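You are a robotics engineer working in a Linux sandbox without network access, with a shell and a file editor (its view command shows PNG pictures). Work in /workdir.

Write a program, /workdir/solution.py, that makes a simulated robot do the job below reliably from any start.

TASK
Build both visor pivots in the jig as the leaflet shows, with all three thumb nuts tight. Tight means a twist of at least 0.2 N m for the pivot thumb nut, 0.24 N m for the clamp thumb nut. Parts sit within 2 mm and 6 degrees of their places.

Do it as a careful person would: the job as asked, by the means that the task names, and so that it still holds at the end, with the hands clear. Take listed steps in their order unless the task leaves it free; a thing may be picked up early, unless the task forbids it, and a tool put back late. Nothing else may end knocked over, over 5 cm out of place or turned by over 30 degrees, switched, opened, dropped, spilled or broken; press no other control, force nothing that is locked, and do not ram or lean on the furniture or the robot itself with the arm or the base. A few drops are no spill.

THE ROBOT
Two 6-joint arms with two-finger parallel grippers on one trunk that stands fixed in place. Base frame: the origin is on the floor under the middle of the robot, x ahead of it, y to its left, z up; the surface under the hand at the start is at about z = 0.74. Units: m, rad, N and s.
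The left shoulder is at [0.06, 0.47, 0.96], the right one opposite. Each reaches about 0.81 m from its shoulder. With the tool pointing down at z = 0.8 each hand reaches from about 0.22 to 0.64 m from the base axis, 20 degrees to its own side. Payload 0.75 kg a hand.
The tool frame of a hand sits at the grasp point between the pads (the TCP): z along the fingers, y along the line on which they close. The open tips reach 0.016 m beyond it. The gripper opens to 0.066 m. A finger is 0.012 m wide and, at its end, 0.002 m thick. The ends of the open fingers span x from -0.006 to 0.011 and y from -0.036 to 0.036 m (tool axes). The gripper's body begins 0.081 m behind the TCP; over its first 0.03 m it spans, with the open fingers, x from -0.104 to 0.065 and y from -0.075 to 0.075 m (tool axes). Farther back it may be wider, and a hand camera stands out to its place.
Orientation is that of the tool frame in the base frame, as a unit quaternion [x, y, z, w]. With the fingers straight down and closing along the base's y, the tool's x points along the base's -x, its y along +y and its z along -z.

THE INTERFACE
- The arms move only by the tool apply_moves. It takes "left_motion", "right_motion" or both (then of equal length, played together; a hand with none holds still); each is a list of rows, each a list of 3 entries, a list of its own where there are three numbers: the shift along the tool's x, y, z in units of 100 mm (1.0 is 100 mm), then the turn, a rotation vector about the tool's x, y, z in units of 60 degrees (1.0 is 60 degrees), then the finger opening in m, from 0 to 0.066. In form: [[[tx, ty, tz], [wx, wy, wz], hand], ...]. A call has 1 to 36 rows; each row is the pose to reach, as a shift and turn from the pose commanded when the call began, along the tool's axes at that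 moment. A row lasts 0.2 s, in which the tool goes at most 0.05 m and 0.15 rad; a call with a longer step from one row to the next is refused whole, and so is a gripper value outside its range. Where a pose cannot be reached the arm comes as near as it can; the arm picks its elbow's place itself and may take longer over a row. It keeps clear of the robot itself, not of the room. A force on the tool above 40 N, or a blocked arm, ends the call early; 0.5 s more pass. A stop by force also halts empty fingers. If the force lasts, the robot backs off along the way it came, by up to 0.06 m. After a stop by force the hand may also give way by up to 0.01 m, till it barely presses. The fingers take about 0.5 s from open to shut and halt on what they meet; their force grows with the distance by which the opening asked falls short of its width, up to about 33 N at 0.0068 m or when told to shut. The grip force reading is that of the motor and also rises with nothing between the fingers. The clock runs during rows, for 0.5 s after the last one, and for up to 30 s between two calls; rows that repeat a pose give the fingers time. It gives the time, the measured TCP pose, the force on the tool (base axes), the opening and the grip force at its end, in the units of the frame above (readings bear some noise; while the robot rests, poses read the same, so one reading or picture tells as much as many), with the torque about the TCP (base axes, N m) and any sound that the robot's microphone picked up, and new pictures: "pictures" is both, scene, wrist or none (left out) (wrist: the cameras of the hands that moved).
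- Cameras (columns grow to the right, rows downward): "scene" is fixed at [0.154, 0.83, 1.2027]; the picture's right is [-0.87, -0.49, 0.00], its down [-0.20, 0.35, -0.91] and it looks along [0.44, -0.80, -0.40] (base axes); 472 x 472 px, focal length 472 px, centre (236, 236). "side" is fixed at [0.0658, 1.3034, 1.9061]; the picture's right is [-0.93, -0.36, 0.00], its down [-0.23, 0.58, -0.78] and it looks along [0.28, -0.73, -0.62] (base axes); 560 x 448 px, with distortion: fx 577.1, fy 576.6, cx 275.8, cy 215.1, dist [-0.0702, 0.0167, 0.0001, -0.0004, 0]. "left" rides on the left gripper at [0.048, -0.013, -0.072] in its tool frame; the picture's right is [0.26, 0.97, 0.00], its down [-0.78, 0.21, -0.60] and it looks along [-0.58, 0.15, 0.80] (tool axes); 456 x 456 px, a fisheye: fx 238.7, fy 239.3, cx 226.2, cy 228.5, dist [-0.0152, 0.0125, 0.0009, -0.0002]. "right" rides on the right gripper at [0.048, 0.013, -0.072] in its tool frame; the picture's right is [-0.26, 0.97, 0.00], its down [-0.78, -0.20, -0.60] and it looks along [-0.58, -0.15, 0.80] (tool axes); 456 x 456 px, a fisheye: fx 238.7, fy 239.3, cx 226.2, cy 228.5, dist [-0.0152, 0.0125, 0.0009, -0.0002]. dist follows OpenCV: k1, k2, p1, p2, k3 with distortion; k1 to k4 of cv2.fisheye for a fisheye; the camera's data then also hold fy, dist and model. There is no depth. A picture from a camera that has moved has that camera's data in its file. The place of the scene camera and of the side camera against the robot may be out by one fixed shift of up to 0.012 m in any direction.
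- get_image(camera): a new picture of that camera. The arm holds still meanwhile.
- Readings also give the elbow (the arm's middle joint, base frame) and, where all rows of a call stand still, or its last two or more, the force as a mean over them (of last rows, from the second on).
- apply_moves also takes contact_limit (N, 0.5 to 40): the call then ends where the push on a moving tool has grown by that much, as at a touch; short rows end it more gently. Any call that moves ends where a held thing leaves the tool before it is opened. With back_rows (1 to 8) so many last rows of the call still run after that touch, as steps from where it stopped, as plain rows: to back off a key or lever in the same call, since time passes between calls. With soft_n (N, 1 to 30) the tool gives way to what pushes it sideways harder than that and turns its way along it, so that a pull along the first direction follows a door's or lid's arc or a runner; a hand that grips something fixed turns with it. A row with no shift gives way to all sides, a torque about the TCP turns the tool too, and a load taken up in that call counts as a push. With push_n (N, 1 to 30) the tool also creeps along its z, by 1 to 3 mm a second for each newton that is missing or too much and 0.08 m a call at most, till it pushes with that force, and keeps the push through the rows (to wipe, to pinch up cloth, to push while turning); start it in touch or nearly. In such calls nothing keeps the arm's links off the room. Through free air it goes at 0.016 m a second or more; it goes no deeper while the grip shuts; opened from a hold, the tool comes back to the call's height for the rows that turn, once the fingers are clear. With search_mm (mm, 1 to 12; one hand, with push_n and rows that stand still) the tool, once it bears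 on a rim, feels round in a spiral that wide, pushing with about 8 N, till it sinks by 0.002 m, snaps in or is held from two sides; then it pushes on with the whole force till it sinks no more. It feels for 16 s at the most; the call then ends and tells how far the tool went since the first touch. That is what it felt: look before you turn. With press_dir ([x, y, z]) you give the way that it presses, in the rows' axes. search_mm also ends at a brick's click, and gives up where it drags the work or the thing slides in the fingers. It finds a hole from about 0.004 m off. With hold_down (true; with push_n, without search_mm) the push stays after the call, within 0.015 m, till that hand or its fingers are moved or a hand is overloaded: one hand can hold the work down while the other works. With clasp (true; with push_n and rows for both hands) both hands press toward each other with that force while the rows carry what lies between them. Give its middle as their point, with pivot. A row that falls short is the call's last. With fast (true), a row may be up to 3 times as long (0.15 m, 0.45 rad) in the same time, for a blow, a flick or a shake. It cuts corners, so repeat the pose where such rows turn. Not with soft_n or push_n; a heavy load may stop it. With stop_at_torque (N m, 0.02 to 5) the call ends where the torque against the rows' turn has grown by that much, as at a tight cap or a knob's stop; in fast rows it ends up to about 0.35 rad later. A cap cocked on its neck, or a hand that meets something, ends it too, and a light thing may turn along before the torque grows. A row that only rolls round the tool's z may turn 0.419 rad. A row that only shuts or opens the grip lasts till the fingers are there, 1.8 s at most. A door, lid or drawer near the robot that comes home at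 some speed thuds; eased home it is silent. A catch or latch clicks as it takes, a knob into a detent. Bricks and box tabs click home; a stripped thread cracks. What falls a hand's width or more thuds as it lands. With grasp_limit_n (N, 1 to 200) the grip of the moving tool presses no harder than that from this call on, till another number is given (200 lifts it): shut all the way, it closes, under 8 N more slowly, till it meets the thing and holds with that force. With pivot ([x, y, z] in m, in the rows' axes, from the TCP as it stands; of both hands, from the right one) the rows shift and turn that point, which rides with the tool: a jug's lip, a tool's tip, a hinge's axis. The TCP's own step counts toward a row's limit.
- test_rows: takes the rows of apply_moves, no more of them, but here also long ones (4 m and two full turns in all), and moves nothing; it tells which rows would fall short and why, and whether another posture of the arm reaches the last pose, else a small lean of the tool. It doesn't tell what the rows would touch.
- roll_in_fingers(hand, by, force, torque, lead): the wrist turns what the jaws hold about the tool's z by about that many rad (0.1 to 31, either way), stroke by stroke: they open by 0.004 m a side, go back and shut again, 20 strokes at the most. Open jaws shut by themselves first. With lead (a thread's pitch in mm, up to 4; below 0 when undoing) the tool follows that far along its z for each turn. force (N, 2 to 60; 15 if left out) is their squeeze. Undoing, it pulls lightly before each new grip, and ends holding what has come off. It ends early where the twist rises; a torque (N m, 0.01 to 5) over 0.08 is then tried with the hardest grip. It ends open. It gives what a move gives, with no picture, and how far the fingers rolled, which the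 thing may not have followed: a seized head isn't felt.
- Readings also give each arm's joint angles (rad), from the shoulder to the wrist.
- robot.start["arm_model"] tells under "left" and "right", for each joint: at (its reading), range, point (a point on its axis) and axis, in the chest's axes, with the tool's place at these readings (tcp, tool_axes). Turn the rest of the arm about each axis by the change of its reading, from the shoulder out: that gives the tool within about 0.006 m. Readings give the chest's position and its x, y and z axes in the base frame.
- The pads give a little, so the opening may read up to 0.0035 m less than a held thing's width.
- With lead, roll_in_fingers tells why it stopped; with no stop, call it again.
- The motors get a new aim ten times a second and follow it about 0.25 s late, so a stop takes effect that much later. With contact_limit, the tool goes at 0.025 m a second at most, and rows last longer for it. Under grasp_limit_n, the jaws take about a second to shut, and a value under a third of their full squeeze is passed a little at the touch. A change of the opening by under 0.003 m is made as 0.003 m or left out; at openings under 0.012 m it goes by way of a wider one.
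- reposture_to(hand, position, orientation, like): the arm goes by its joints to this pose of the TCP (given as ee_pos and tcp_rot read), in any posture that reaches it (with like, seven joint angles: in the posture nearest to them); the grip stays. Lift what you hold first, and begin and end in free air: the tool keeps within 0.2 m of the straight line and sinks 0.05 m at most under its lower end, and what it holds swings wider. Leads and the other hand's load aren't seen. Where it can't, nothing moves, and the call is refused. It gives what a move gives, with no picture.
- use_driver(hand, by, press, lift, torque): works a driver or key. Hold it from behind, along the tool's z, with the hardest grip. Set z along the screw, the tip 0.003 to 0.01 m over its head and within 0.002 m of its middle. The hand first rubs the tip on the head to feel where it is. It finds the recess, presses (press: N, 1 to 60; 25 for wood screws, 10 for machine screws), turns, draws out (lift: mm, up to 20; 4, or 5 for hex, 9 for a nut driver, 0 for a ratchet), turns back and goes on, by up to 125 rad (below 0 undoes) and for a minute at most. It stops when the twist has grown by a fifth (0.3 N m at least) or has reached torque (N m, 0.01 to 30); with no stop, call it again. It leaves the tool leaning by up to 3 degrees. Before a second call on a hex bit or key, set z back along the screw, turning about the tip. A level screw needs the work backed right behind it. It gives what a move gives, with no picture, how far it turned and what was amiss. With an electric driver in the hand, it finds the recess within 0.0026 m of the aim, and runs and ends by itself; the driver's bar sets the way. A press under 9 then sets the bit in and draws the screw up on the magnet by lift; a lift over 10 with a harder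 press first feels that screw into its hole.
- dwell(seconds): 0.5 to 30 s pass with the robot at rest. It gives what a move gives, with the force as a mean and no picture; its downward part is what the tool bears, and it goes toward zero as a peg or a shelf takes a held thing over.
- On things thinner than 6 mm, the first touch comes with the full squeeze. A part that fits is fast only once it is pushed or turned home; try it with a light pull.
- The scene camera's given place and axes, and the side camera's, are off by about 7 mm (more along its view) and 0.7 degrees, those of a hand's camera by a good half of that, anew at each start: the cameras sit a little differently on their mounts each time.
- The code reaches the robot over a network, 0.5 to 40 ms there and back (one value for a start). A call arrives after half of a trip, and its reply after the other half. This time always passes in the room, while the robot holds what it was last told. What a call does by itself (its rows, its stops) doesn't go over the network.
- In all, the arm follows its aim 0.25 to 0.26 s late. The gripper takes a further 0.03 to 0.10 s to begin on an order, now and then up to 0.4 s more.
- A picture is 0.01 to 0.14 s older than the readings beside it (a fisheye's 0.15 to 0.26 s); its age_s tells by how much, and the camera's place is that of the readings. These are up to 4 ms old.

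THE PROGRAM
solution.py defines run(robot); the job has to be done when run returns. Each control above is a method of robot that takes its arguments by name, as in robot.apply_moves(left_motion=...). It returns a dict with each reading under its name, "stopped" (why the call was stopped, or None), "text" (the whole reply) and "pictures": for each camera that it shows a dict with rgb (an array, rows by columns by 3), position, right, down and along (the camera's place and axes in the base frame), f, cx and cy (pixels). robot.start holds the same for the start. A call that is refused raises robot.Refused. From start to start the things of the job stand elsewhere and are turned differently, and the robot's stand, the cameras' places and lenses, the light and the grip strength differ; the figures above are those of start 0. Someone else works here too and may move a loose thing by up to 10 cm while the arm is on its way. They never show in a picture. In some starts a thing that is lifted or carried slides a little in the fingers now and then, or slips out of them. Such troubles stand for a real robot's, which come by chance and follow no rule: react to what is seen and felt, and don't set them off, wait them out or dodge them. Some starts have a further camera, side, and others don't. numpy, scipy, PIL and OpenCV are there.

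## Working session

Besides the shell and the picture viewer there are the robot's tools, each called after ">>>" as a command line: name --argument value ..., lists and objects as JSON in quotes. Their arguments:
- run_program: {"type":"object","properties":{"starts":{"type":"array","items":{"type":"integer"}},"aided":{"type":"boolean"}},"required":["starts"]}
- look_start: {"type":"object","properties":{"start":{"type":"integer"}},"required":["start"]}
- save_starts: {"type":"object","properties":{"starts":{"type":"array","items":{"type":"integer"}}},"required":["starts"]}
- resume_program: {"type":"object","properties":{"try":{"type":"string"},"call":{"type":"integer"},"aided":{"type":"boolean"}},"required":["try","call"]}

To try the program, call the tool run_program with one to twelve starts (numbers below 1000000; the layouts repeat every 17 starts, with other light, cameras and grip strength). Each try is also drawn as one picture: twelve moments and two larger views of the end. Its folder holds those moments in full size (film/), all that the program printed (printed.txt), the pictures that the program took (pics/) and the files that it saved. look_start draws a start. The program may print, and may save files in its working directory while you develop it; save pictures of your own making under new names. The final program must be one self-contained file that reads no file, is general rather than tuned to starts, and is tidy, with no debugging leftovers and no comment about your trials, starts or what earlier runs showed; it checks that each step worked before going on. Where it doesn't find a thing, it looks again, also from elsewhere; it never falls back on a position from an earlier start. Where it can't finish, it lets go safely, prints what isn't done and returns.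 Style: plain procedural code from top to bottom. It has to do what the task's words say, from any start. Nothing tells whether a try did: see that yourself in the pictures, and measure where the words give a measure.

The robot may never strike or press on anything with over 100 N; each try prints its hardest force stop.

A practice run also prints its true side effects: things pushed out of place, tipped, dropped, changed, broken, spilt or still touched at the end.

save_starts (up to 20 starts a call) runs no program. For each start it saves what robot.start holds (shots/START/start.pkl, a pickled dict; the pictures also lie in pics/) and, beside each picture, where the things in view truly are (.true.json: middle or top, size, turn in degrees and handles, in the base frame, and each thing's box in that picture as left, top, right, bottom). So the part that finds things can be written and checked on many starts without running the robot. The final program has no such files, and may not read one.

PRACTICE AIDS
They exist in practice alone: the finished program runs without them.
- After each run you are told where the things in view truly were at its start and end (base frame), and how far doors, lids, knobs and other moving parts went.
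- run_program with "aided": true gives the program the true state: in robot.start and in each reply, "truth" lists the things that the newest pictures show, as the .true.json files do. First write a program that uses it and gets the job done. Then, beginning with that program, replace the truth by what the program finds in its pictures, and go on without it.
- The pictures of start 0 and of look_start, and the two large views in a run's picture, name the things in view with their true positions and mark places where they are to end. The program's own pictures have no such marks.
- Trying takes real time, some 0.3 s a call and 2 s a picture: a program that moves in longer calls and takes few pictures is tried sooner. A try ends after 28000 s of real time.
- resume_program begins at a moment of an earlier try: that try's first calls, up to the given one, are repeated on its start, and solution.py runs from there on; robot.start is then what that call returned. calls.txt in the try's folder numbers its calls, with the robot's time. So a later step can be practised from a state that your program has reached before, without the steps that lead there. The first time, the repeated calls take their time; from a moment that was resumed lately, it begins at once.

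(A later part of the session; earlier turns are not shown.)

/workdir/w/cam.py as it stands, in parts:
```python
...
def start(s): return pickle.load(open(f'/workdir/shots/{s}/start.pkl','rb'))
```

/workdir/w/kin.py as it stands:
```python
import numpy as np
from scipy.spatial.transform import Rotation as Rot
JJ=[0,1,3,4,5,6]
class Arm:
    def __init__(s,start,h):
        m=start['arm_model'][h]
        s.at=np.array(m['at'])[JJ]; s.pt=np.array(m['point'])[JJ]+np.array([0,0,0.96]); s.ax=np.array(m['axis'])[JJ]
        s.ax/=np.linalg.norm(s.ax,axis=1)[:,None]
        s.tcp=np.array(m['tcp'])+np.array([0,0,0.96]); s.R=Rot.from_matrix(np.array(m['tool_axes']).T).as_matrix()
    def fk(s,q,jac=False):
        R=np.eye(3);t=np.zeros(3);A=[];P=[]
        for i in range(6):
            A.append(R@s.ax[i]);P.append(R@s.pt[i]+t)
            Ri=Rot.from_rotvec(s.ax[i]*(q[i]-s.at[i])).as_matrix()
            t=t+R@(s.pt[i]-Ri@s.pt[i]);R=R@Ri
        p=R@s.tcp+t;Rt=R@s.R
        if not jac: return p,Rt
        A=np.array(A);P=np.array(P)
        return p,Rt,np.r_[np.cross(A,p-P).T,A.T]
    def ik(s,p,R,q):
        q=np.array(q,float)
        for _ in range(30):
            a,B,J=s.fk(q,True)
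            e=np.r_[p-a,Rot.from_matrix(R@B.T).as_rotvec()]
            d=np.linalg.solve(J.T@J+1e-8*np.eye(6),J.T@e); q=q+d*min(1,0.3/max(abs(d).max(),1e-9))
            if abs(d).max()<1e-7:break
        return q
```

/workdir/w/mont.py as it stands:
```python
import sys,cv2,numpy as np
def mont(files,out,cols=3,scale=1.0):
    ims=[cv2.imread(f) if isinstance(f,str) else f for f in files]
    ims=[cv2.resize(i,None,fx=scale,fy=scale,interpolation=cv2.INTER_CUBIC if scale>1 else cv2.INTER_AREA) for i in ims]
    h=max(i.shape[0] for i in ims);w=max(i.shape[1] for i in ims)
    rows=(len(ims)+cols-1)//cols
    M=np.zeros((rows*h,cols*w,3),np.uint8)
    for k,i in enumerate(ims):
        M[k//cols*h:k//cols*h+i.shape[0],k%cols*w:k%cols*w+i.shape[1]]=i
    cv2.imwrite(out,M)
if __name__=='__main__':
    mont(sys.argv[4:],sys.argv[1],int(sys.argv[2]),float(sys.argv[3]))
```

>>> run_program --starts '[0,1]'

```text
start 0: the program ran to its end; ended at 229 s after 298 calls; force stops 0; side effects: none; picture: runs/003_start0/film.png
truly, at the start (base frame, m): pivot jig middle [0.505, -0.012, 0.761], turned -24.0 degrees; back plate middle [0.421, 0.226, 0.766], turned 151.0 degrees; ratchet wheel middle [0.538, 0.171, 0.749], turned 94.0 degrees; pawl middle [0.606, 0.204, 0.752], turned -171.0 degrees; buffer middle [0.353, 0.33, 0.744], turned -162.0 degrees; release catch middle [0.475, 0.405, 0.756], turned -106.0 degrees; pivot cover middle [0.591, 0.415, 0.752], turned 154.0 degrees; back plate middle [0.415, -0.255, 0.766], turned -88.0 degrees; ratchet wheel middle [0.508, -0.212, 0.752], turned 160.0 degrees; pawl middle [0.623, -0.327, 0.75], turned -1.0 degrees; buffer middle [0.428, -0.169, 0.744], turned 65.0 degrees; release catch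 middle [0.342, -0.415, 0.748], turned 85.0 degrees; pivot cover middle [0.601, -0.22, 0.752], turned -154.0 degrees; pivot thumb nut middle [0.574, 0.302, 0.753], turned 87.0 degrees; pivot thumb nut middle [0.541, -0.316, 0.753], turned 155.0 degrees; clamp thumb nut middle [0.453, -0.396, 0.756], turned -89.0 degrees
truly, at the end (base frame, m): pivot jig middle [0.505, -0.012, 0.761], turned -24.0 degrees; back plate middle [0.421, 0.226, 0.766], turned 151.0 degrees; ratchet wheel middle [0.538, 0.171, 0.749], turned 94.0 degrees; pawl middle [0.606, 0.204, 0.752], turned -171.0 degrees; buffer middle [0.353, 0.33, 0.744], turned -162.0 degrees; release catch middle [0.475, 0.405, 0.756], turned -106.0 degrees; pivot cover middle [0.591, 0.415, 0.752], turned 154.0 degrees; back plate middle [0.415, -0.255, 0.766], turned -88.0 degrees; ratchet wheel middle [0.508, -0.212, 0.752], turned 160.0 degrees; pawl middle [0.623, -0.327, 0.75], turned -1.0 degrees; buffer middle [0.428, -0.169, 0.744], turned 65.0 degrees; release catch middle [0.342, -0.415, 0.748], turned 85.0 degrees; pivot cover middle [0.601, -0.22, 0.752], turned -154.0 degrees; pivot thumb nut middle [0.574, 0.302, 0.753], turned 87.0 degrees; pivot thumb nut middle [0.541, -0.316, 0.753], turned 155.0 degrees; clamp thumb nut middle [0.453, -0.396, 0.756], turned -89.0 degrees
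7] T [0.1, -0.18, 0.02] o 0.0661 0.0 None
j5 right t 209.8 cmd [ 0.45 -0.15  0.92] err mm [ 1.1 -0.4 -0.7] deg [ 0. -0.  0.] F [-3.1, -1.7, -1.5] T [0.15, -0.1, 0.0] o 0.0661 0.1 None
j5 right t 210.6 cmd [ 0.45 -0.15  0.92] err mm [ 1.3 -0.6 -0.7] deg [ 0.   -0.    0.34] F [-2.5, -3.2, -0.7] T [0.19, -0.15, 0.0] o 0.0661 0.0 None
j5 right t 211.3 cmd [ 0.45 -0.15  0.92] err mm [ 1.  -0.3 -0.7] deg [0.12 0.11 0.69] F [-1.7, -0.8, 0.7] T [0.02, -0.13, 0.03] o 0.0661 0.1 None
j5 right t 212.0 cmd [ 0.45 -0.15  0.92] err mm [ 1.3 -0.6 -0.7] deg [ 0.   -0.   -0.11] F [-2.1, -3.2, -0.1] T [0.18, -0.15, 0.03] o 0.0661 0.0 None
j5 right t 212.7 cmd [ 0.45 -0.15  0.92] err mm [ 1.4 -1.  -0.6] deg [ 0.   -0.   -0.57] F [-2.7, -3.3, 0.4] T [0.18, -0.1, -0.03] o 0.0661 0.0 None
j5 right t 213.4 cmd [ 0.45 -0.15  0.92] err mm [ 1.5 -1.1 -0.6] deg [-0.11 -0.11 -0.46] F [-3.8, -3.2, -1.3] T [0.2, -0.13, -0.03] o 0.0661 0.1 None
j5 right t 214.1 cmd [ 0.45 -0.15  0.92] err mm [ 1.1 -0.6 -0.6] deg [-0.    0.11 -0.11] F [-1.8, -1.7, -0.4] T [0.02, -0.14, 0.01] o 0.0661 0.1 None
j5 right t 214.8 cmd [ 0.45 -0.15  0.92] err mm [ 1.2 -0.7 -0.6] deg [-0.    0.   -0.46] F [-4.2, -1.8, -0.2] T [0.17, -0.11, -0.03] o 0.0661 0.0 None
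j5 right t 215.6 cmd [ 0.45 -0.15  0.92] err mm [ 1.4 -0.9 -0.6] deg [-0.12 -0.   -0.34] F [-3.4, -3.9, -0.9] T [0.18, -0.15, -0.01] o 0.0661 0.1 None
j5 right t 216.3 cmd [ 0.45 -0.15  0.92] err mm [ 1.1 -0.3 -0.7] deg [ 0.11  0.12 -0.  ] F [-2.2, -1.2, -0.1] T [0.01, -0.1, -0.02] o 0.0661 0.1 None
j5 right t 217.0 cmd [ 0.45 -0.15  0.92] err mm [ 1.2 -0.4 -0.7] deg [-0.    0.11 -0.46] F [-3.9, -2.2, -1.3] T [0.17, -0.12, 0.0] o 0.0661 0.0 None
j5 right t 217.7 cmd [ 0.45 -0.15  0.92] err mm [ 1.4 -0.7 -0.7] deg [-0.   -0.    0.11] F [-4.1, -2.4, -1.1] T [0.17, -0.12, 0.02] o 0.0661 0.1 None
j5 right t 218.4 cmd [ 0.45 -0.15  0.92] err mm [ 1.6 -0.8 -0.7] deg [-0.12 -0.    0.23] F [-3.8, -3.2, -0.7] T [0.21, -0.15, 0.02] o 0.0661 0.2 None
j5 right t 219.1 cmd [ 0.45 -0.15  0.92] err mm [ 1.2 -0.3 -0.7] deg [-0.    0.11  0.57] F [-2.7, -2.8, -1.2] T [0.1, -0.12, 0.04] o 0.0661 0.2 None
j5 right t 219.8 cmd [ 0.45 -0.15  0.92] err mm [ 1.6 -0.7 -0.6] deg [-0.11  0.    0.34] F [-5.3, -4.2, -0.5] T [0.21, -0.16, 0.0] o 0.0661 0.0 None
[ 0.4516 -0.1506  0.9194]
[ 0.4515 -0.1505  0.9194]
[ 0.4515 -0.1504  0.9194]
 right t 228.9 cmd [ 0.35 -0.3   0.95] err mm [ 2.7  1.9 -5.7] deg [-0.46  0.92 -0.11] F [6.1, 4.4, 0.2] T [-0.12, 0.18, 0.03] o 0.0661 0.1 None

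start 1: the program ran to its end; ended at 233 s after 298 calls; force stops 0; side effects: none; picture: runs/003_start1/film.png
truly, at the start (base frame, m): pivot jig middle [0.476, -0.048, 0.761], turned 134.0 degrees; back plate middle [0.371, 0.209, 0.766], turned 89.0 degrees; ratchet wheel middle [0.295, 0.154, 0.744], turned 95.0 degrees; pawl middle [0.455, 0.374, 0.752], turned -73.0 degrees; buffer middle [0.293, 0.338, 0.744], turned 39.0 degrees; release catch middle [0.496, 0.191, 0.756], turned 96.0 degrees; pivot cover middle [0.586, 0.359, 0.75], turned -83.0 degrees; back plate middle [0.354, -0.375, 0.766], turned 42.0 degrees; ratchet wheel middle [0.325, -0.274, 0.752], turned -3.0 degrees; pawl middle [0.441, -0.355, 0.752], turned -95.0 degrees; buffer middle [0.552, -0.422, 0.752], turned -33.0 degrees; release catch middle [0.304, -0.215, 0.748], turned -103.0 degrees; pivot cover middle [0.515, -0.304, 0.752], turned -93.0 degrees; pivot thumb nut middle [0.583, 0.125, 0.745], turned 44.0 degrees; pivot thumb nut middle [0.374, -0.289, 0.753], turned -162.0 degrees; clamp thumb nut middle [0.471, -0.426, 0.756], turned 46.0 degrees
truly, at the end (base frame, m): pivot jig middle [0.476, -0.048, 0.761], turned 134.0 degrees; back plate middle [0.371, 0.209, 0.766], turned 89.0 degrees; ratchet wheel middle [0.295, 0.154, 0.744], turned 95.0 degrees; pawl middle [0.455, 0.374, 0.752], turned -73.0 degrees; buffer middle [0.293, 0.338, 0.744], turned 39.0 degrees; release catch middle [0.496, 0.191, 0.756], turned 96.0 degrees; pivot cover middle [0.586, 0.359, 0.75], turned -83.0 degrees; back plate middle [0.354, -0.375, 0.766], turned 42.0 degrees; ratchet wheel middle [0.325, -0.274, 0.752], turned -3.0 degrees; pawl middle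 [0.441, -0.355, 0.752], turned -95.0 degrees; buffer middle [0.552, -0.422, 0.752], turned -33.0 degrees; release catch middle [0.304, -0.215, 0.748], turned -103.0 degrees; pivot cover middle [0.515, -0.304, 0.752], turned -93.0 degrees; pivot thumb nut middle [0.583, 0.125, 0.745], turned 44.0 degrees; pivot thumb nut middle [0.374, -0.289, 0.753], turned -162.0 degrees; clamp thumb nut middle [0.471, -0.426, 0.756], turned 46.0 degrees
5.0, -3.3, -1.7] T [0.19, -0.13, 0.02] o 0.0661 0.0 None
j5 right t 213.4 cmd [ 0.45 -0.15  0.92] err mm [ 0.   0.1 -0.7] deg [0.35 0.34 0.46] F [-1.2, -0.6, 0.4] T [-0.01, -0.12, 0.01] o 0.0661 0.1 None
j5 right t 214.2 cmd [ 0.45 -0.15  0.92] err mm [-0.2  0.3 -0.7] deg [0.35 0.45 0.34] F [0.5, -0.2, -0.3] T [0.01, -0.07, 0.04] o 0.0661 0.1 None
j5 right t 214.9 cmd [ 0.45 -0.15  0.92] err mm [ 0.  -0.2 -0.8] deg [0.24 0.45 0.11] F [-3.6, -2.3, 0.0] T [0.16, -0.16, 0.02] o 0.0661 0.2 None
j5 right t 215.6 cmd [ 0.45 -0.15  0.92] err mm [-0.2  0.1 -0.8] deg [ 0.35  0.34 -0.23] F [-2.5, -1.1, -0.9] T [0.02, -0.11, -0.03] o 0.0661 0.2 None
j5 right t 216.3 cmd [ 0.45 -0.15  0.92] err mm [-0.1 -0.4 -0.8] deg [ 0.12  0.46 -0.57] F [-3.2, -3.6, -2.1] T [0.18, -0.11, -0.02] o 0.0661 0.0 None
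j5 right t 217.0 cmd [ 0.45 -0.15  0.92] err mm [-0.1 -0.2 -0.7] deg [ 0.23  0.46 -0.11] F [-2.2, -1.0, 0.3] T [0.03, -0.08, -0.01] o 0.0661 0.0 None
j5 right t 217.7 cmd [ 0.45 -0.15  0.92] err mm [-0.3  0.1 -0.7] deg [ 0.34  0.46 -0.23] F [-6.2, -4.4, -0.7] T [0.08, -0.19, 0.0] o 0.0661 0.1 None
j5 right t 218.6 cmd [ 0.45 -0.15  0.92] err mm [ 0.4 -0.4 -1. ] deg [ 0.23  0.34 -0.34] F [-1.1, -1.0, 0.6] T [-0.05, -0.03, 0.01] o 0.0661 0.0 None
j5 right t 219.4 cmd [ 0.45 -0.15  0.92] err mm [-0.1 -0.3 -1. ] deg [ 0.22  0.46 -0.34] F [-6.2, -6.0, -1.8] T [0.17, -0.16, -0.03] o 0.0661 0.1 None
j5 right t 220.1 cmd [ 0.45 -0.15  0.92] err mm [ 0.6 -0.1 -1. ] deg [ 0.34  0.35 -0.34] F [3.6, 3.1, 2.1] T [-0.14, 0.07, 0.0] o 0.0661 0.1 None
j5 right t 220.8 cmd [ 0.45 -0.15  0.92] err mm [ 0.6 -0.3 -1. ] deg [ 0.22  0.35 -0.34] F [-3.0, -1.8, -0.8] T [0.19, -0.13, -0.07] o 0.0661 0.1 None
j5 right t 221.5 cmd [ 0.45 -0.15  0.92] err mm [ 0.4 -0.  -1.1] deg [0.22 0.46 0.23] F [0.2, 0.1, 0.0] T [0.03, -0.06, 0.01] o 0.0661 0.1 None
j5 right t 222.3 cmd [ 0.45 -0.15  0.92] err mm [ 0.4 -0.3 -1.1] deg [0.22 0.35 0.34] F [-1.5, -0.7, 0.4] T [0.03, -0.08, 0.05] o 0.0661 0.1 None
j5 right t 223.0 cmd [ 0.45 -0.15  0.92] err mm [ 0.4 -0.5 -1.2] deg [ 0.23  0.46 -0.  ] F [-3.1, -1.9, -1.1] T [0.19, -0.13, 0.0] o 0.0661 0.0 None
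j5 right t 223.7 cmd [ 0.45 -0.15  0.92] err mm [ 0.2 -0.3 -1.2] deg [0.23 0.34 0.34] F [-2.1, -1.6, 0.0] T [0.03, -0.04, 0.04] o 0.0661 0.1 None
[ 0.4502 -0.1504  0.9186]
[ 0.4502 -0.1504  0.9183]
[ 0.4501 -0.1505  0.9181]
 right t 232.8 cmd [ 0.35 -0.3   0.95] err mm [ 1.8  1.1 -5.3] deg [0.   1.26 0.11] F [5.9, 4.0, 0.5] T [-0.16, 0.16, 0.04] o 0.0661 0.2 None
```

```bash
ls /workdir/runs; python3 -c "import matplotlib; print(matplotlib.__version__)"; which gcc g++ cc; pip list 2>/dev/null
```

```text
002_start0
003_start0
003_start1Traceback (most recent call last):
  File "<string>", line 1, in <module>
    import matplotlib; print(matplotlib.__version__)
    ^^^^^^^^^^^^^^^^^
ModuleNotFoundError: No module named 'matplotlib'
which: no gcc in (/usr/local/sbin:/usr/local/bin:/usr/sbin:/usr/bin:/sbin:/bin)
which: no g++ in (/usr/local/sbin:/usr/local/bin:/usr/sbin:/usr/bin:/sbin:/bin)
which: no cc in (/usr/local/sbin:/usr/local/bin:/usr/sbin:/usr/bin:/sbin:/bin)
```

```bash
cd /workdir; ls -la --time-style=full-iso runs/003_start0 runs/003_start1 | grep -E "solution|log|film.png"; cat > w/an1.py <<'E'
import sys;sys.path.insert(0,'w')
from kin import *
import pickle
np.set_printoptions(linewidth=250,suppress=True)
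for run in ('003_start0','003_start1'):
  L=pickle.load(open(f'runs/{run}/log.pkl','rb'));st=L[-1]['start']
  for h in ('left','right'):
    A=Arm(st,h)
    for j in range(6):
        E=[e for e in L if e['tag']=='j%d'%j and e['h']==h]
        q0=E[-1]['q']
        if run=='003_start0' and h=='left' and j==0: print('cmd',[int(round((e['q'][j]-q0[j])*1e3)) for e in E])
        print(run[-1],h[0],j,' '.join('%d'%round((np.array(e['r'][h+'_joint angles'])[JJ][j]-e['q'][j])*1e3) for e in E))
E
python3 w/an1.py
```

```text
-rw-r--r-- 1 agent agent 1028527 1970-01-01 00:00:00.000000000 +0000 film.png
-rw-r--r-- 1 agent agent 3276648 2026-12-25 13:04:56.559213504 +0000 log.pkl
-rw-r--r-- 1 agent agent    3540 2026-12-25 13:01:01.309341340 +0000 solution.py
-rw-r--r-- 1 agent agent 1107682 1970-01-01 00:00:00.000000000 +0000 film.png
-rw-r--r-- 1 agent agent 3277920 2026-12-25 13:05:04.019213818 +0000 log.pkl
-rw-r--r-- 1 agent agent    3540 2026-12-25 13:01:02.536706538 +0000 solution.py
cmd [5, 10, 15, 20, 25, 30, 35, 40, 35, 30, 25, 20, 15, 10, 5, 0, -5, -10, -15, -20, -25, -30, -35, -40, -35, -30, -25, -20, -15, -10, -5, 0]
0 l 0 -5 -5 -4 -6 -6 -5 -3 -5 0 0 1 -1 1 1 0 0 0 0 -2 -1 -1 -1 -1 -2 -7 -8 -8 -8 -7 -7 -7 -9
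0 l 1 -6 -8 -13 -9 -14 -12 -17 -17 -5 0 5 10 15 20 23 28 33 32 35 36 31 32 34 34 29 24 19 14 7 2 -3 -6
0 l 2 1 -4 -4 1 2 -3 4 2 7 9 9 7 5 5 8 8 7 -2 3 7 10 1 6 4 -1 -3 -2 -4 -9 2 0 -3
0 l 3 4 3 3 3 4 4 4 3 9 14 12 9 12 10 10 13 13 12 11 16 14 12 11 11 6 10 5 7 4 6 2 6
0 l 4 -6 3 -2 -7 -6 1 -4 -4 1 4 9 0 2 3 7 3 1 6 -1 0 5 5 8 -4 -9 -5 -9 -14 -10 -4 -3 -1
0 l 5 -7 -12 -14 -14 -15 -17 -11 -14 -8 -3 -3 -3 -5 0 -2 -6 -1 -3 -5 -1 -3 -5 0 -2 -7 -12 -12 -12 -8 -6 -11 -11
0 r 0 -2 -2 -5 -3 0 3 1 4 2 5 4 4 -6 -2 -2 -1
0 r 1 -10 -6 -10 -5 5 15 25 35 40 36 36 37 25 15 5 -5
0 r 2 -10 -15 -6 -12 -4 1 2 0 3 -1 6 9 -3 -6 -6 -14
0 r 3 -7 1 -4 -2 1 1 2 2 1 3 2 3 -5 -1 -6 -2
0 r 4 -9 -2 -5 -6 6 2 10 10 9 7 5 13 -2 -4 -5 -10
0 r 5 -10 -4 -7 -16 1 6 6 0 5 4 -2 5 -7 -6 -11 -7
1 l 0 -7 -6 -6 -6 -6 -7 -5 -5 0 2 1 1 1 -1 0 0 -2 0 0 -1 -1 -1 -1 -2 -7 -6 -6 -8 -7 -9 -7 -7
1 l 1 -6 -11 -14 -11 -16 -10 -13 -12 -7 0 3 8 13 18 23 28 32 30 30 31 34 31 34 30 23 18 13 8 3 -2 -7 -12
1 l 2 5 4 0 4 2 4 3 0 6 11 2 7 7 4 7 5 5 8 8 9 4 3 8 8 3 -2 2 -3 -1 3 -1 -6
1 l 3 3 6 3 3 2 4 2 -1 4 11 11 10 10 12 11 13 16 12 12 14 14 15 15 15 10 5 7 3 9 6 9 4
1 l 4 -9 -11 -5 -10 -5 -10 1 -2 6 4 9 7 9 9 7 8 3 -1 2 2 7 -5 -2 3 -2 -5 -9 -10 -12 -10 -8 -6
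1 l 5 -11 -11 -10 -15 -6 -11 -11 -11 -6 -3 -5 0 0 -2 1 -1 -1 -3 -3 0 -2 2 -2 -2 -7 -4 -9 -12 -17 -8 -13 -11
1 r 0 -8 -5 -5 -4 2 2 -1 1 4 5 1 4 -4 -6 -3 -5
1 r 1 -4 -7 -3 -8 4 14 24 32 35 36 37 35 25 15 5 -5
1 r 2 -13 -10 -9 -5 0 1 2 0 -2 6 6 9 -3 -3 -4 2
1 r 3 -2 0 0 1 9 7 15 11 9 16 12 8 -1 0 0 1
1 r 4 -2 -7 2 -8 2 12 10 10 2 7 5 11 -1 -4 -5 -6
1 r 5 -7 -11 -11 -5 -2 6 -1 -2 3 1 0 2 -8 -12 -6 -11
```

```bash
cd /workdir; cat > w/base.py <<'E'
import numpy as np, cv2, pickle, time
from scipy.spatial.transform import Rotation as Rot
DOWN=np.array([[-1.,0,0],[0,1,0],[0,0,-1]])
def Rv(v): return Rot.from_rotvec(v).as_matrix()
def Rz(a): return Rv([0,0,a])
def Ry(a): return Rv([0,a,0])
def Rx(a): return Rv([a,0,0])
S={}
LOG=[]
OUT=open('dbg.txt','w')
def say(*a): print(*a,file=OUT,flush=True)
def init(robot):
    S['robot']=robot; S['last']=robot.start
    for h in ('left','right'):
        S[h]={'p':np.array(robot.start[h+'_ee_pos']),'R':DOWN.copy(),'o':0.066,'A':Arm(robot.start,h)}
        S[h]['q']=S[h]['A'].at.copy()
    LOG.append(dict(tag='start',h=None,r=robot.start))
def meas(h,r=None):
    r=r or S['last']
    return np.array(r[h+'_ee_pos']),Rot.from_quat(r[h+'_tcp_rot']).as_matrix()
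def qm(h): return np.array(S['last'][h+'_joint angles'])[JJ]
def rows(h,p,R,o,step=0.045,rs=0.14,hold=0):
    c=S[h]; dp=c['R'].T@(np.array(p)-c['p']); w=Rot.from_matrix(c['R'].T@R).as_rotvec()
    n=max(1,int(np.ceil(np.linalg.norm(dp)/step)),int(np.ceil(np.linalg.norm(w)/rs)))
    out=[[list(dp*k/n*10),list(w*k/n/(np.pi/3)),o] for k in range(1,n+1)]
    return out+[out[-1]]*hold
def note(tag,h,r):
    S['last']=r; c=S[h]; mp,mR=meas(h)
    say(len(LOG),tag,h,'t',r['time'],'cmd',c['p'].round(4),'err',((mp-c['p'])*1e3).round(1),np.degrees(Rot.from_matrix(mR@c['R'].T).as_rotvec()).round(2),'F',r[h+'_ft_force'],'T',r[h+'_torque'],'o',r[h+'_opening'],r[h+'_grip_force'],r['stopped'],[l for l in r['text'].split('\n') if not l.startswith(('left_','right_','time','chest'))])
    LOG.append(dict(tag=tag,h=h,p=c['p'],R=c['R'],r=r))
def go(h,p=None,R=None,o=None,step=0.045,rs=0.14,hold=0,tag='',**kw):
    c=S[h]
    p=c['p'] if p is None else np.array(p,float); R=c['R'] if R is None else R; o=c['o'] if o is None else o
    r=S['robot'].apply_moves(**{h+'_motion':rows(h,p,R,o,step,rs,hold)},**kw)
    c.update(p=p,R=R,o=o); note(tag,h,r)
    return r
def sync(h,p,R):
    r=S['robot'].reposture_to(hand=h,position=list(p),orientation=list(Rot.from_matrix(R).as_quat()),like=S['last'][h+'_joint angles'])
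    S[h].update(p=np.array(p),R=R); note('sync',h,r)
def reach_ok(h,p,R):
    w=np.array(p)-R[:,2]*0.1997; sh=np.array([0.06,0.47 if h=='left' else -0.47,0.96])
    return np.linalg.norm(w-sh)<0.595
def save(name='log.pkl'):
    pickle.dump(LOG,open(name,'wb'))
E
cat w/kin.py w/base.py > solution.py; cat >> solution.py <<'E'
def truth(robot,name,near):
    T=[t for t in robot.start['truth'] if t['name']==name] if isinstance(robot.start['truth'],list) else [t for t in robot.start['truth']['things'] if t['name']==name]
    return min(T,key=lambda t:np.linalg.norm(np.array(t['centre'][:2])-near))
def ring(h,c,top,tag,views):
    c=np.array(c)
    for yaw,tilt,back in views:
        R=Rz(np.radians(yaw))@Ry(np.radians(tilt))@DOWN
        p=c+R@np.array([0.012,0,-0.018-back])
        low=min((p+R@np.array([x,y,z]))[2] for x,y,z in ((0.011,0,0.016),(-0.006,0,0.016),(0.075,0,-0.06),(-0.104,0,-0.081)))
        if low<top+0.006: p=p-R[:,2]*(top+0.006-low)/-R[2,2]
        if not reach_ok(h,p,R): continue
        up=S[h]['p'].copy(); up[2]=p[2]+0.07
        go(h,up)
        go(h,p+[0,0,0.07],R)
        go(h,p,R,hold=2,pictures='wrist',tag=tag)
def run(robot):
    init(robot)
    say(robot.start['truth'])
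    h='left'
    sync(h,[0.4,0.25,0.95],DOWN)
    t=truth(robot,'back plate',[0.4,0.3]); c=t['centre'][:2]+[0.762]
    ring(h,c,0.787,'plate',[(y,tl,0.0) for tl in (0,-35) for y in (-120,-80,-40,0,40,80)][:6]+[(y,-35,0.0) for y in (80,40,0,-40,-80,-120)]+[(y,30,0) for y in (-120,-60,0,60)])
    for name in ('pawl','buffer','release catch','ratchet wheel','pivot cover','pivot thumb nut'):
        t=truth(robot,name,[0.4,0.4]); c=t['centre']
        ring(h,c,0.77,name,[(-60,0,0),(-15,-35,0),(30,0,0),(30,20,0)])
    t=truth(robot,'pivot jig',[0.4,0.4]); c=np.array(t['centre']); a=np.radians(t['yaw']); u=np.array([np.cos(a),np.sin(a),0])
    for s in (-0.1,-0.04,0,0.04):
        ring(h,c+u*s,0.785,'jig',[(-80,0,0),(-40,-30,0),(0,-10,0),(-40,0,0.06)])
    go(h,S[h]['p']+[0,0,0.06])
    p=c-u*0.11+[-0.075,0,0]
    go(h,[p[0],p[1],0.85],DOWN,o=0.0)
    go(h,[p[0],p[1],0.765],DOWN,o=0.0,hold=2,pictures='both',tag='push')
    for k in range(12):
        go(h,S[h]['p']+[0.005,0,0],hold=2,tag='push')
        if np.linalg.norm(S['last'][h+'_ft_force'])>30: break
    go(h,hold=1,pictures='both',tag='push')
    go(h,S[h]['p']+[-0.04,0,0])
    go(h,S[h]['p']+[0,0,0.1])
    save()
E
```

```text
(no output)
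```

>>> run_program --starts '[16,6]' --aided true

```text
start 16: the program ran to its end; ended at 251 s after 181 calls; force stops 0; side effects: none; picture: runs/004_start16/film.png
truly, at the start (base frame, m): pivot jig middle [0.46, 0.05, 0.761], turned -90.0 degrees; back plate middle [0.34, 0.279, 0.766], turned -103.0 degrees; ratchet wheel middle [0.485, 0.471, 0.752], turned 36.0 degrees; pawl middle [0.42, 0.28, 0.752], turned -65.0 degrees; buffer middle [0.432, 0.216, 0.744], turned 36.0 degrees; release catch middle [0.342, 0.465, 0.756], turned -102.0 degrees; pivot cover middle [0.542, 0.315, 0.752], turned 60.0 degrees; back plate middle [0.333, -0.175, 0.766], turned 122.0 degrees; ratchet wheel middle [0.445, -0.18, 0.752], turned -90.0 degrees; pawl middle [0.365, -0.27, 0.752], turned -89.0 degrees; buffer middle [0.477, -0.387, 0.744], turned 29.0 degrees; release catch middle [0.367, -0.33, 0.756], turned 0.0 degrees; pivot cover middle [0.571, -0.3, 0.751], turned -79.0 degrees; pivot thumb nut middle [0.462, 0.374, 0.753], turned 96.0 degrees; pivot thumb nut middle [0.401, -0.284, 0.753], turned 177.0 degrees; clamp thumb nut middle [0.32, -0.387, 0.752], turned -19.0 degrees
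truly, at the end (base frame, m): pivot jig middle [0.46, 0.05, 0.761], turned -90.0 degrees; back plate middle [0.34, 0.279, 0.766], turned -103.0 degrees; ratchet wheel middle [0.485, 0.471, 0.752], turned 36.0 degrees; pawl middle [0.42, 0.28, 0.752], turned -65.0 degrees; buffer middle [0.432, 0.216, 0.744], turned 36.0 degrees; release catch middle [0.342, 0.465, 0.756], turned -102.0 degrees; pivot cover middle [0.542, 0.315, 0.752], turned 60.0 degrees; back plate middle [0.333, -0.175, 0.766], turned 122.0 degrees; ratchet wheel middle [0.445, -0.18, 0.752], turned -90.0 degrees; pawl middle [0.365, -0.27, 0.752], turned -89.0 degrees; release catch middle [0.367, -0.33, 0.756], turned 0.0 degrees; pivot cover middle [0.571, -0.3, 0.751], turned -79.0 degrees; pivot thumb nut middle [0.462, 0.374, 0.753], turned 96.0 degrees; pivot thumb nut middle [0.401, -0.284, 0.753], turned 177.0 degrees; clamp thumb nut middle [0.32, -0.387, 0.752], turned -19.0 degrees; grey parts board middle [0.44, 0.355, 0.744], turned -90.0 degrees

start 6: the program ran to its end; ended at 248 s after 181 calls; force stops 0; side effects: none; picture: runs/004_start6/film.png
truly, at the start (base frame, m): pivot jig middle [0.46, 0.05, 0.761], turned -90.0 degrees; back plate middle [0.418, 0.337, 0.766], turned 176.0 degrees; ratchet wheel middle [0.522, 0.462, 0.752], turned 76.0 degrees; pawl middle [0.311, 0.24, 0.749], turned -1.0 degrees; buffer middle [0.396, 0.451, 0.752], turned 11.0 degrees; release catch middle [0.567, 0.378, 0.755], turned -20.0 degrees; pivot cover middle [0.546, 0.255, 0.752], turned 76.0 degrees; back plate middle [0.365, -0.205, 0.766], turned -88.0 degrees; ratchet wheel middle [0.445, -0.18, 0.752], turned -90.0 degrees; pawl middle [0.446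, -0.257, 0.752], turned -94.0 degrees; buffer middle [0.37, -0.116, 0.744], turned -137.0 degrees; release catch middle [0.391, -0.297, 0.756], turned -49.0 degrees; pivot cover middle [0.514, -0.173, 0.752], turned 79.0 degrees; pivot thumb nut middle [0.422, 0.217, 0.75], turned -42.0 degrees; pivot thumb nut middle [0.52, -0.295, 0.753], turned -90.0 degrees; clamp thumb nut middle [0.459, -0.322, 0.756], turned -33.0 degrees
truly, at the end (base frame, m): pivot jig middle [0.46, 0.05, 0.761], turned -90.0 degrees; back plate middle [0.418, 0.337, 0.766], turned 176.0 degrees; ratchet wheel middle [0.522, 0.462, 0.752], turned 76.0 degrees; pawl middle [0.311, 0.24, 0.749], turned -1.0 degrees; buffer middle [0.396, 0.451, 0.752], turned 11.0 degrees; release catch middle [0.567, 0.378, 0.755], turned -20.0 degrees; pivot cover middle [0.546, 0.255, 0.752], turned 76.0 degrees; back plate middle [0.365, -0.205, 0.766], turned -88.0 degrees; ratchet wheel middle [0.445, -0.18, 0.752], turned -90.0 degrees; pawl middle [0.446, -0.257, 0.752], turned -94.0 degrees; buffer middle [0.37, -0.116, 0.744], turned -137.0 degrees; release catch middle [0.391, -0.297, 0.756], turned -49.0 degrees; pivot cover middle [0.514, -0.173, 0.752], turned 79.0 degrees; pivot thumb nut middle [0.422, 0.217, 0.75], turned -42.0 degrees; pivot thumb nut middle [0.52, -0.295, 0.753], turned -90.0 degrees; clamp thumb nut middle [0.459, -0.322, 0.756], turned -33.0 degrees
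```

```bash
cd /workdir; grep " push " runs/004_start16/dbg.txt | cut -c1-200; head -2 runs/004_start16/dbg.txt | tail -1| cut -c1-300; grep -v "\[\]$" runs/004_start16/dbg.txt | tail -n +2 | cut -c1-300 | head -5; cat > w/show.py <<'E'
import sys;sys.path.insert(0,'w')
from cam import *
from mont import mont
L=pickle.load(open(f'runs/{sys.argv[1]}/log.pkl','rb'))
tags=sys.argv[2].split(',')
ims=[]
for i,e in enumerate(L):
    if e['tag'] in tags and e['r'].get('pictures'):
        for c,p in e['r']['pictures'].items():
            if c in('left','right'):
                im=p['rgb'][40:330,70:400,::-1].copy(); cv2.putText(im,str(i),(3,14),0,0.5,(0,255,255),1); ims.append(im)
mont(ims,'w/a.png',int(sys.argv[3]),float(sys.argv[4]))
E
python3 w/show.py 004_start16 plate,jig 6 1; cp w/a.png w/b.png;python3 w/show.py 004_start6 plate 6 1
```

```text
166 push left t 234.9 cmd [0.385 0.16  0.765] err [11.6 -6.6 47. ] [-1.15 -4.02 11.48] F [3.1, -2.1, 3.2] T [0.1, 0.17, 0.03] o 0.0 26.4 None ["left joints allow a turn about the tool's z of: [4.014, 
167 push left t 236.0 cmd [0.39  0.16  0.765] err [ 9.3 -2.2 43.9] [-0.8  -3.79 11.83] F [-5.9, 4.1, 1.9] T [-0.14, -0.09, 0.04] o 0.0 26.2 None ["left joints allow a turn about the tool's z of: [4.01
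168 push left t 237.2 cmd [0.395 0.16  0.765] err [ 8.1 -0.3 43.2] [-0.57 -3.79 11.71] F [-7.9, 5.7, 0.5] T [-0.18, -0.13, 0.02] o 0.0 25.9 None ["left joints allow a turn about the tool's z of: [4.01
169 push left t 238.3 cmd [0.4   0.16  0.765] err [ 8.2  0.8 43.6] [-0.46 -3.79 11.71] F [-8.1, 7.0, 1.0] T [-0.16, -0.14, 0.01] o 0.0 26.1 None ["left joints allow a turn about the tool's z of: [4.01
170 push left t 239.4 cmd [0.405 0.16  0.765] err [ 7.2  2.3 44.5] [-0.46 -3.9  11.71] F [-7.0, 6.4, 1.3] T [-0.13, -0.14, 0.03] o 0.0 26.2 None ["left joints allow a turn about the tool's z of: [4.01
171 push left t 240.5 cmd [0.41  0.16  0.765] err [ 8.6  2.9 44.2] [-0.57 -3.9  11.71] F [-8.2, 7.1, 2.2] T [-0.1, -0.15, 0.02] o 0.0 26.2 None ["left joints allow a turn about the tool's z of: [4.014
172 push left t 241.6 cmd [0.415 0.16  0.765] err [ 8.3  3.8 44.6] [-0.34 -3.9  11.71] F [-8.5, 6.4, 0.8] T [-0.08, -0.17, -0.02] o 0.0 26.0 None ["left joints allow a turn about the tool's z of: [4.0
173 push left t 242.7 cmd [0.42  0.16  0.765] err [ 8.2  5.6 44.8] [-0.46 -3.9  11.71] F [-8.9, 6.9, 0.3] T [-0.1, -0.18, -0.01] o 0.0 26.0 None ["left joints allow a turn about the tool's z of: [4.01
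174 push left t 243.8 cmd [0.425 0.16  0.765] err [ 7.3  6.4 44.4] [-0.46 -3.79 11.71] F [-8.4, 6.6, 0.5] T [-0.07, -0.21, -0.02] o 0.0 25.5 None ["left joints allow a turn about the tool's z of: [4.0
175 push left t 244.9 cmd [0.43  0.16  0.765] err [ 7.6  7.2 45.2] [-0.46 -3.9  11.71] F [-9.0, 7.1, 1.5] T [-0.08, -0.2, 0.02] o 0.0 25.4 None ["left joints allow a turn about the tool's z of: [3.84,
176 push left t 246.1 cmd [0.435 0.16  0.765] err [ 7.7  8.2 45.4] [-0.46 -3.9  11.71] F [-8.4, 6.6, 1.1] T [-0.12, -0.19, -0.02] o 0.0 25.6 None ["left joints allow a turn about the tool's z of: [3.8
177 push left t 247.2 cmd [0.44  0.16  0.765] err [ 7.7  9.4 45.9] [-0.46 -3.79 11.71] F [-8.7, 5.5, 1.0] T [-0.13, -0.21, -0.04] o 0.0 26.2 None ["left joints allow a turn about the tool's z of: [3.8
178 push left t 248.3 cmd [0.445 0.16  0.765] err [ 7.4 10.7 46.5] [-0.57 -3.79 11.6 ] F [-8.8, 7.1, 0.4] T [-0.09, -0.16, 0.0] o 0.0 25.8 None ["left joints allow a turn about the tool's z of: [3.84,
179 push left t 249.2 cmd [0.445 0.16  0.765] err [ 7.7 10.5 46.6] [-0.46 -3.9  11.6 ] F [-8.9, 6.9, 0.2] T [-0.07, -0.18, -0.06] o 0.0 25.9 None ["left joints allow a turn about the tool's z of: [3.8
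1 sync left t 1.3 cmd [0.4  0.25 0.95] err [ -0.8  -1.1 -14.5] [1.15 1.6  0.  ] F [8.0, -6.2, 0.3] T [0.05, 0.15, 0.01] o 0.066 0.1 None []
2  left t 2.2 cmd [0.4   0.25  0.879] err [-0.5  0.5  0.9] [0.34 0.34 0.11] F [1.7, -1.7, 3.5] T [0.08, 0.12, 0.04] o 0.066 0.0 None ["left joints allow a turn about the tool's z of: [3.491, -2.443]"]
3  left t 5.8 cmd [0.346  0.2894 0.879 ] err [-1.4  0.3 -9.9] [0.99 1.5  0.1 ] F [7.7, -5.0, -1.7] T [0.05, 0.06, 0.01] o 0.066 0.1 None ["left joints allow a turn about the tool's z of: [1.396, -4.538]"]
4 plate left t 7.1 cmd [0.346  0.2894 0.809 ] err [-0.5 -0.4 -0.8] [0.24 0.27 0.  ] F [2.6, -0.2, 3.2] T [0.14, 0.17, -0.02] o 0.066 0.0 None ["left joints allow a turn about the tool's z of: [1.396, -4.538]"]
5  left t 8.0 cmd [0.346  0.2894 0.879 ] err [ -7.4   4.2 -14.9] [ 1.31  2.08 -0.1 ] F [-1.5, 1.6, -5.2] T [-0.06, -0.11, 0.0] o 0.066 0.1 None ["left joints allow a turn about the tool's z of: [1.396, -4.538]"]
6  left t 9.5 cmd [0.3379 0.2908 0.879 ] err [-0.9  2.3 -9.2] [ 1.02  1.39 -0.34] F [8.4, -4.5, -1.0] T [0.15, 0.16, -0.03] o 0.066 0.1 None ["left joints allow a turn about the tool's z of: [2.094, -3.84]"]
```

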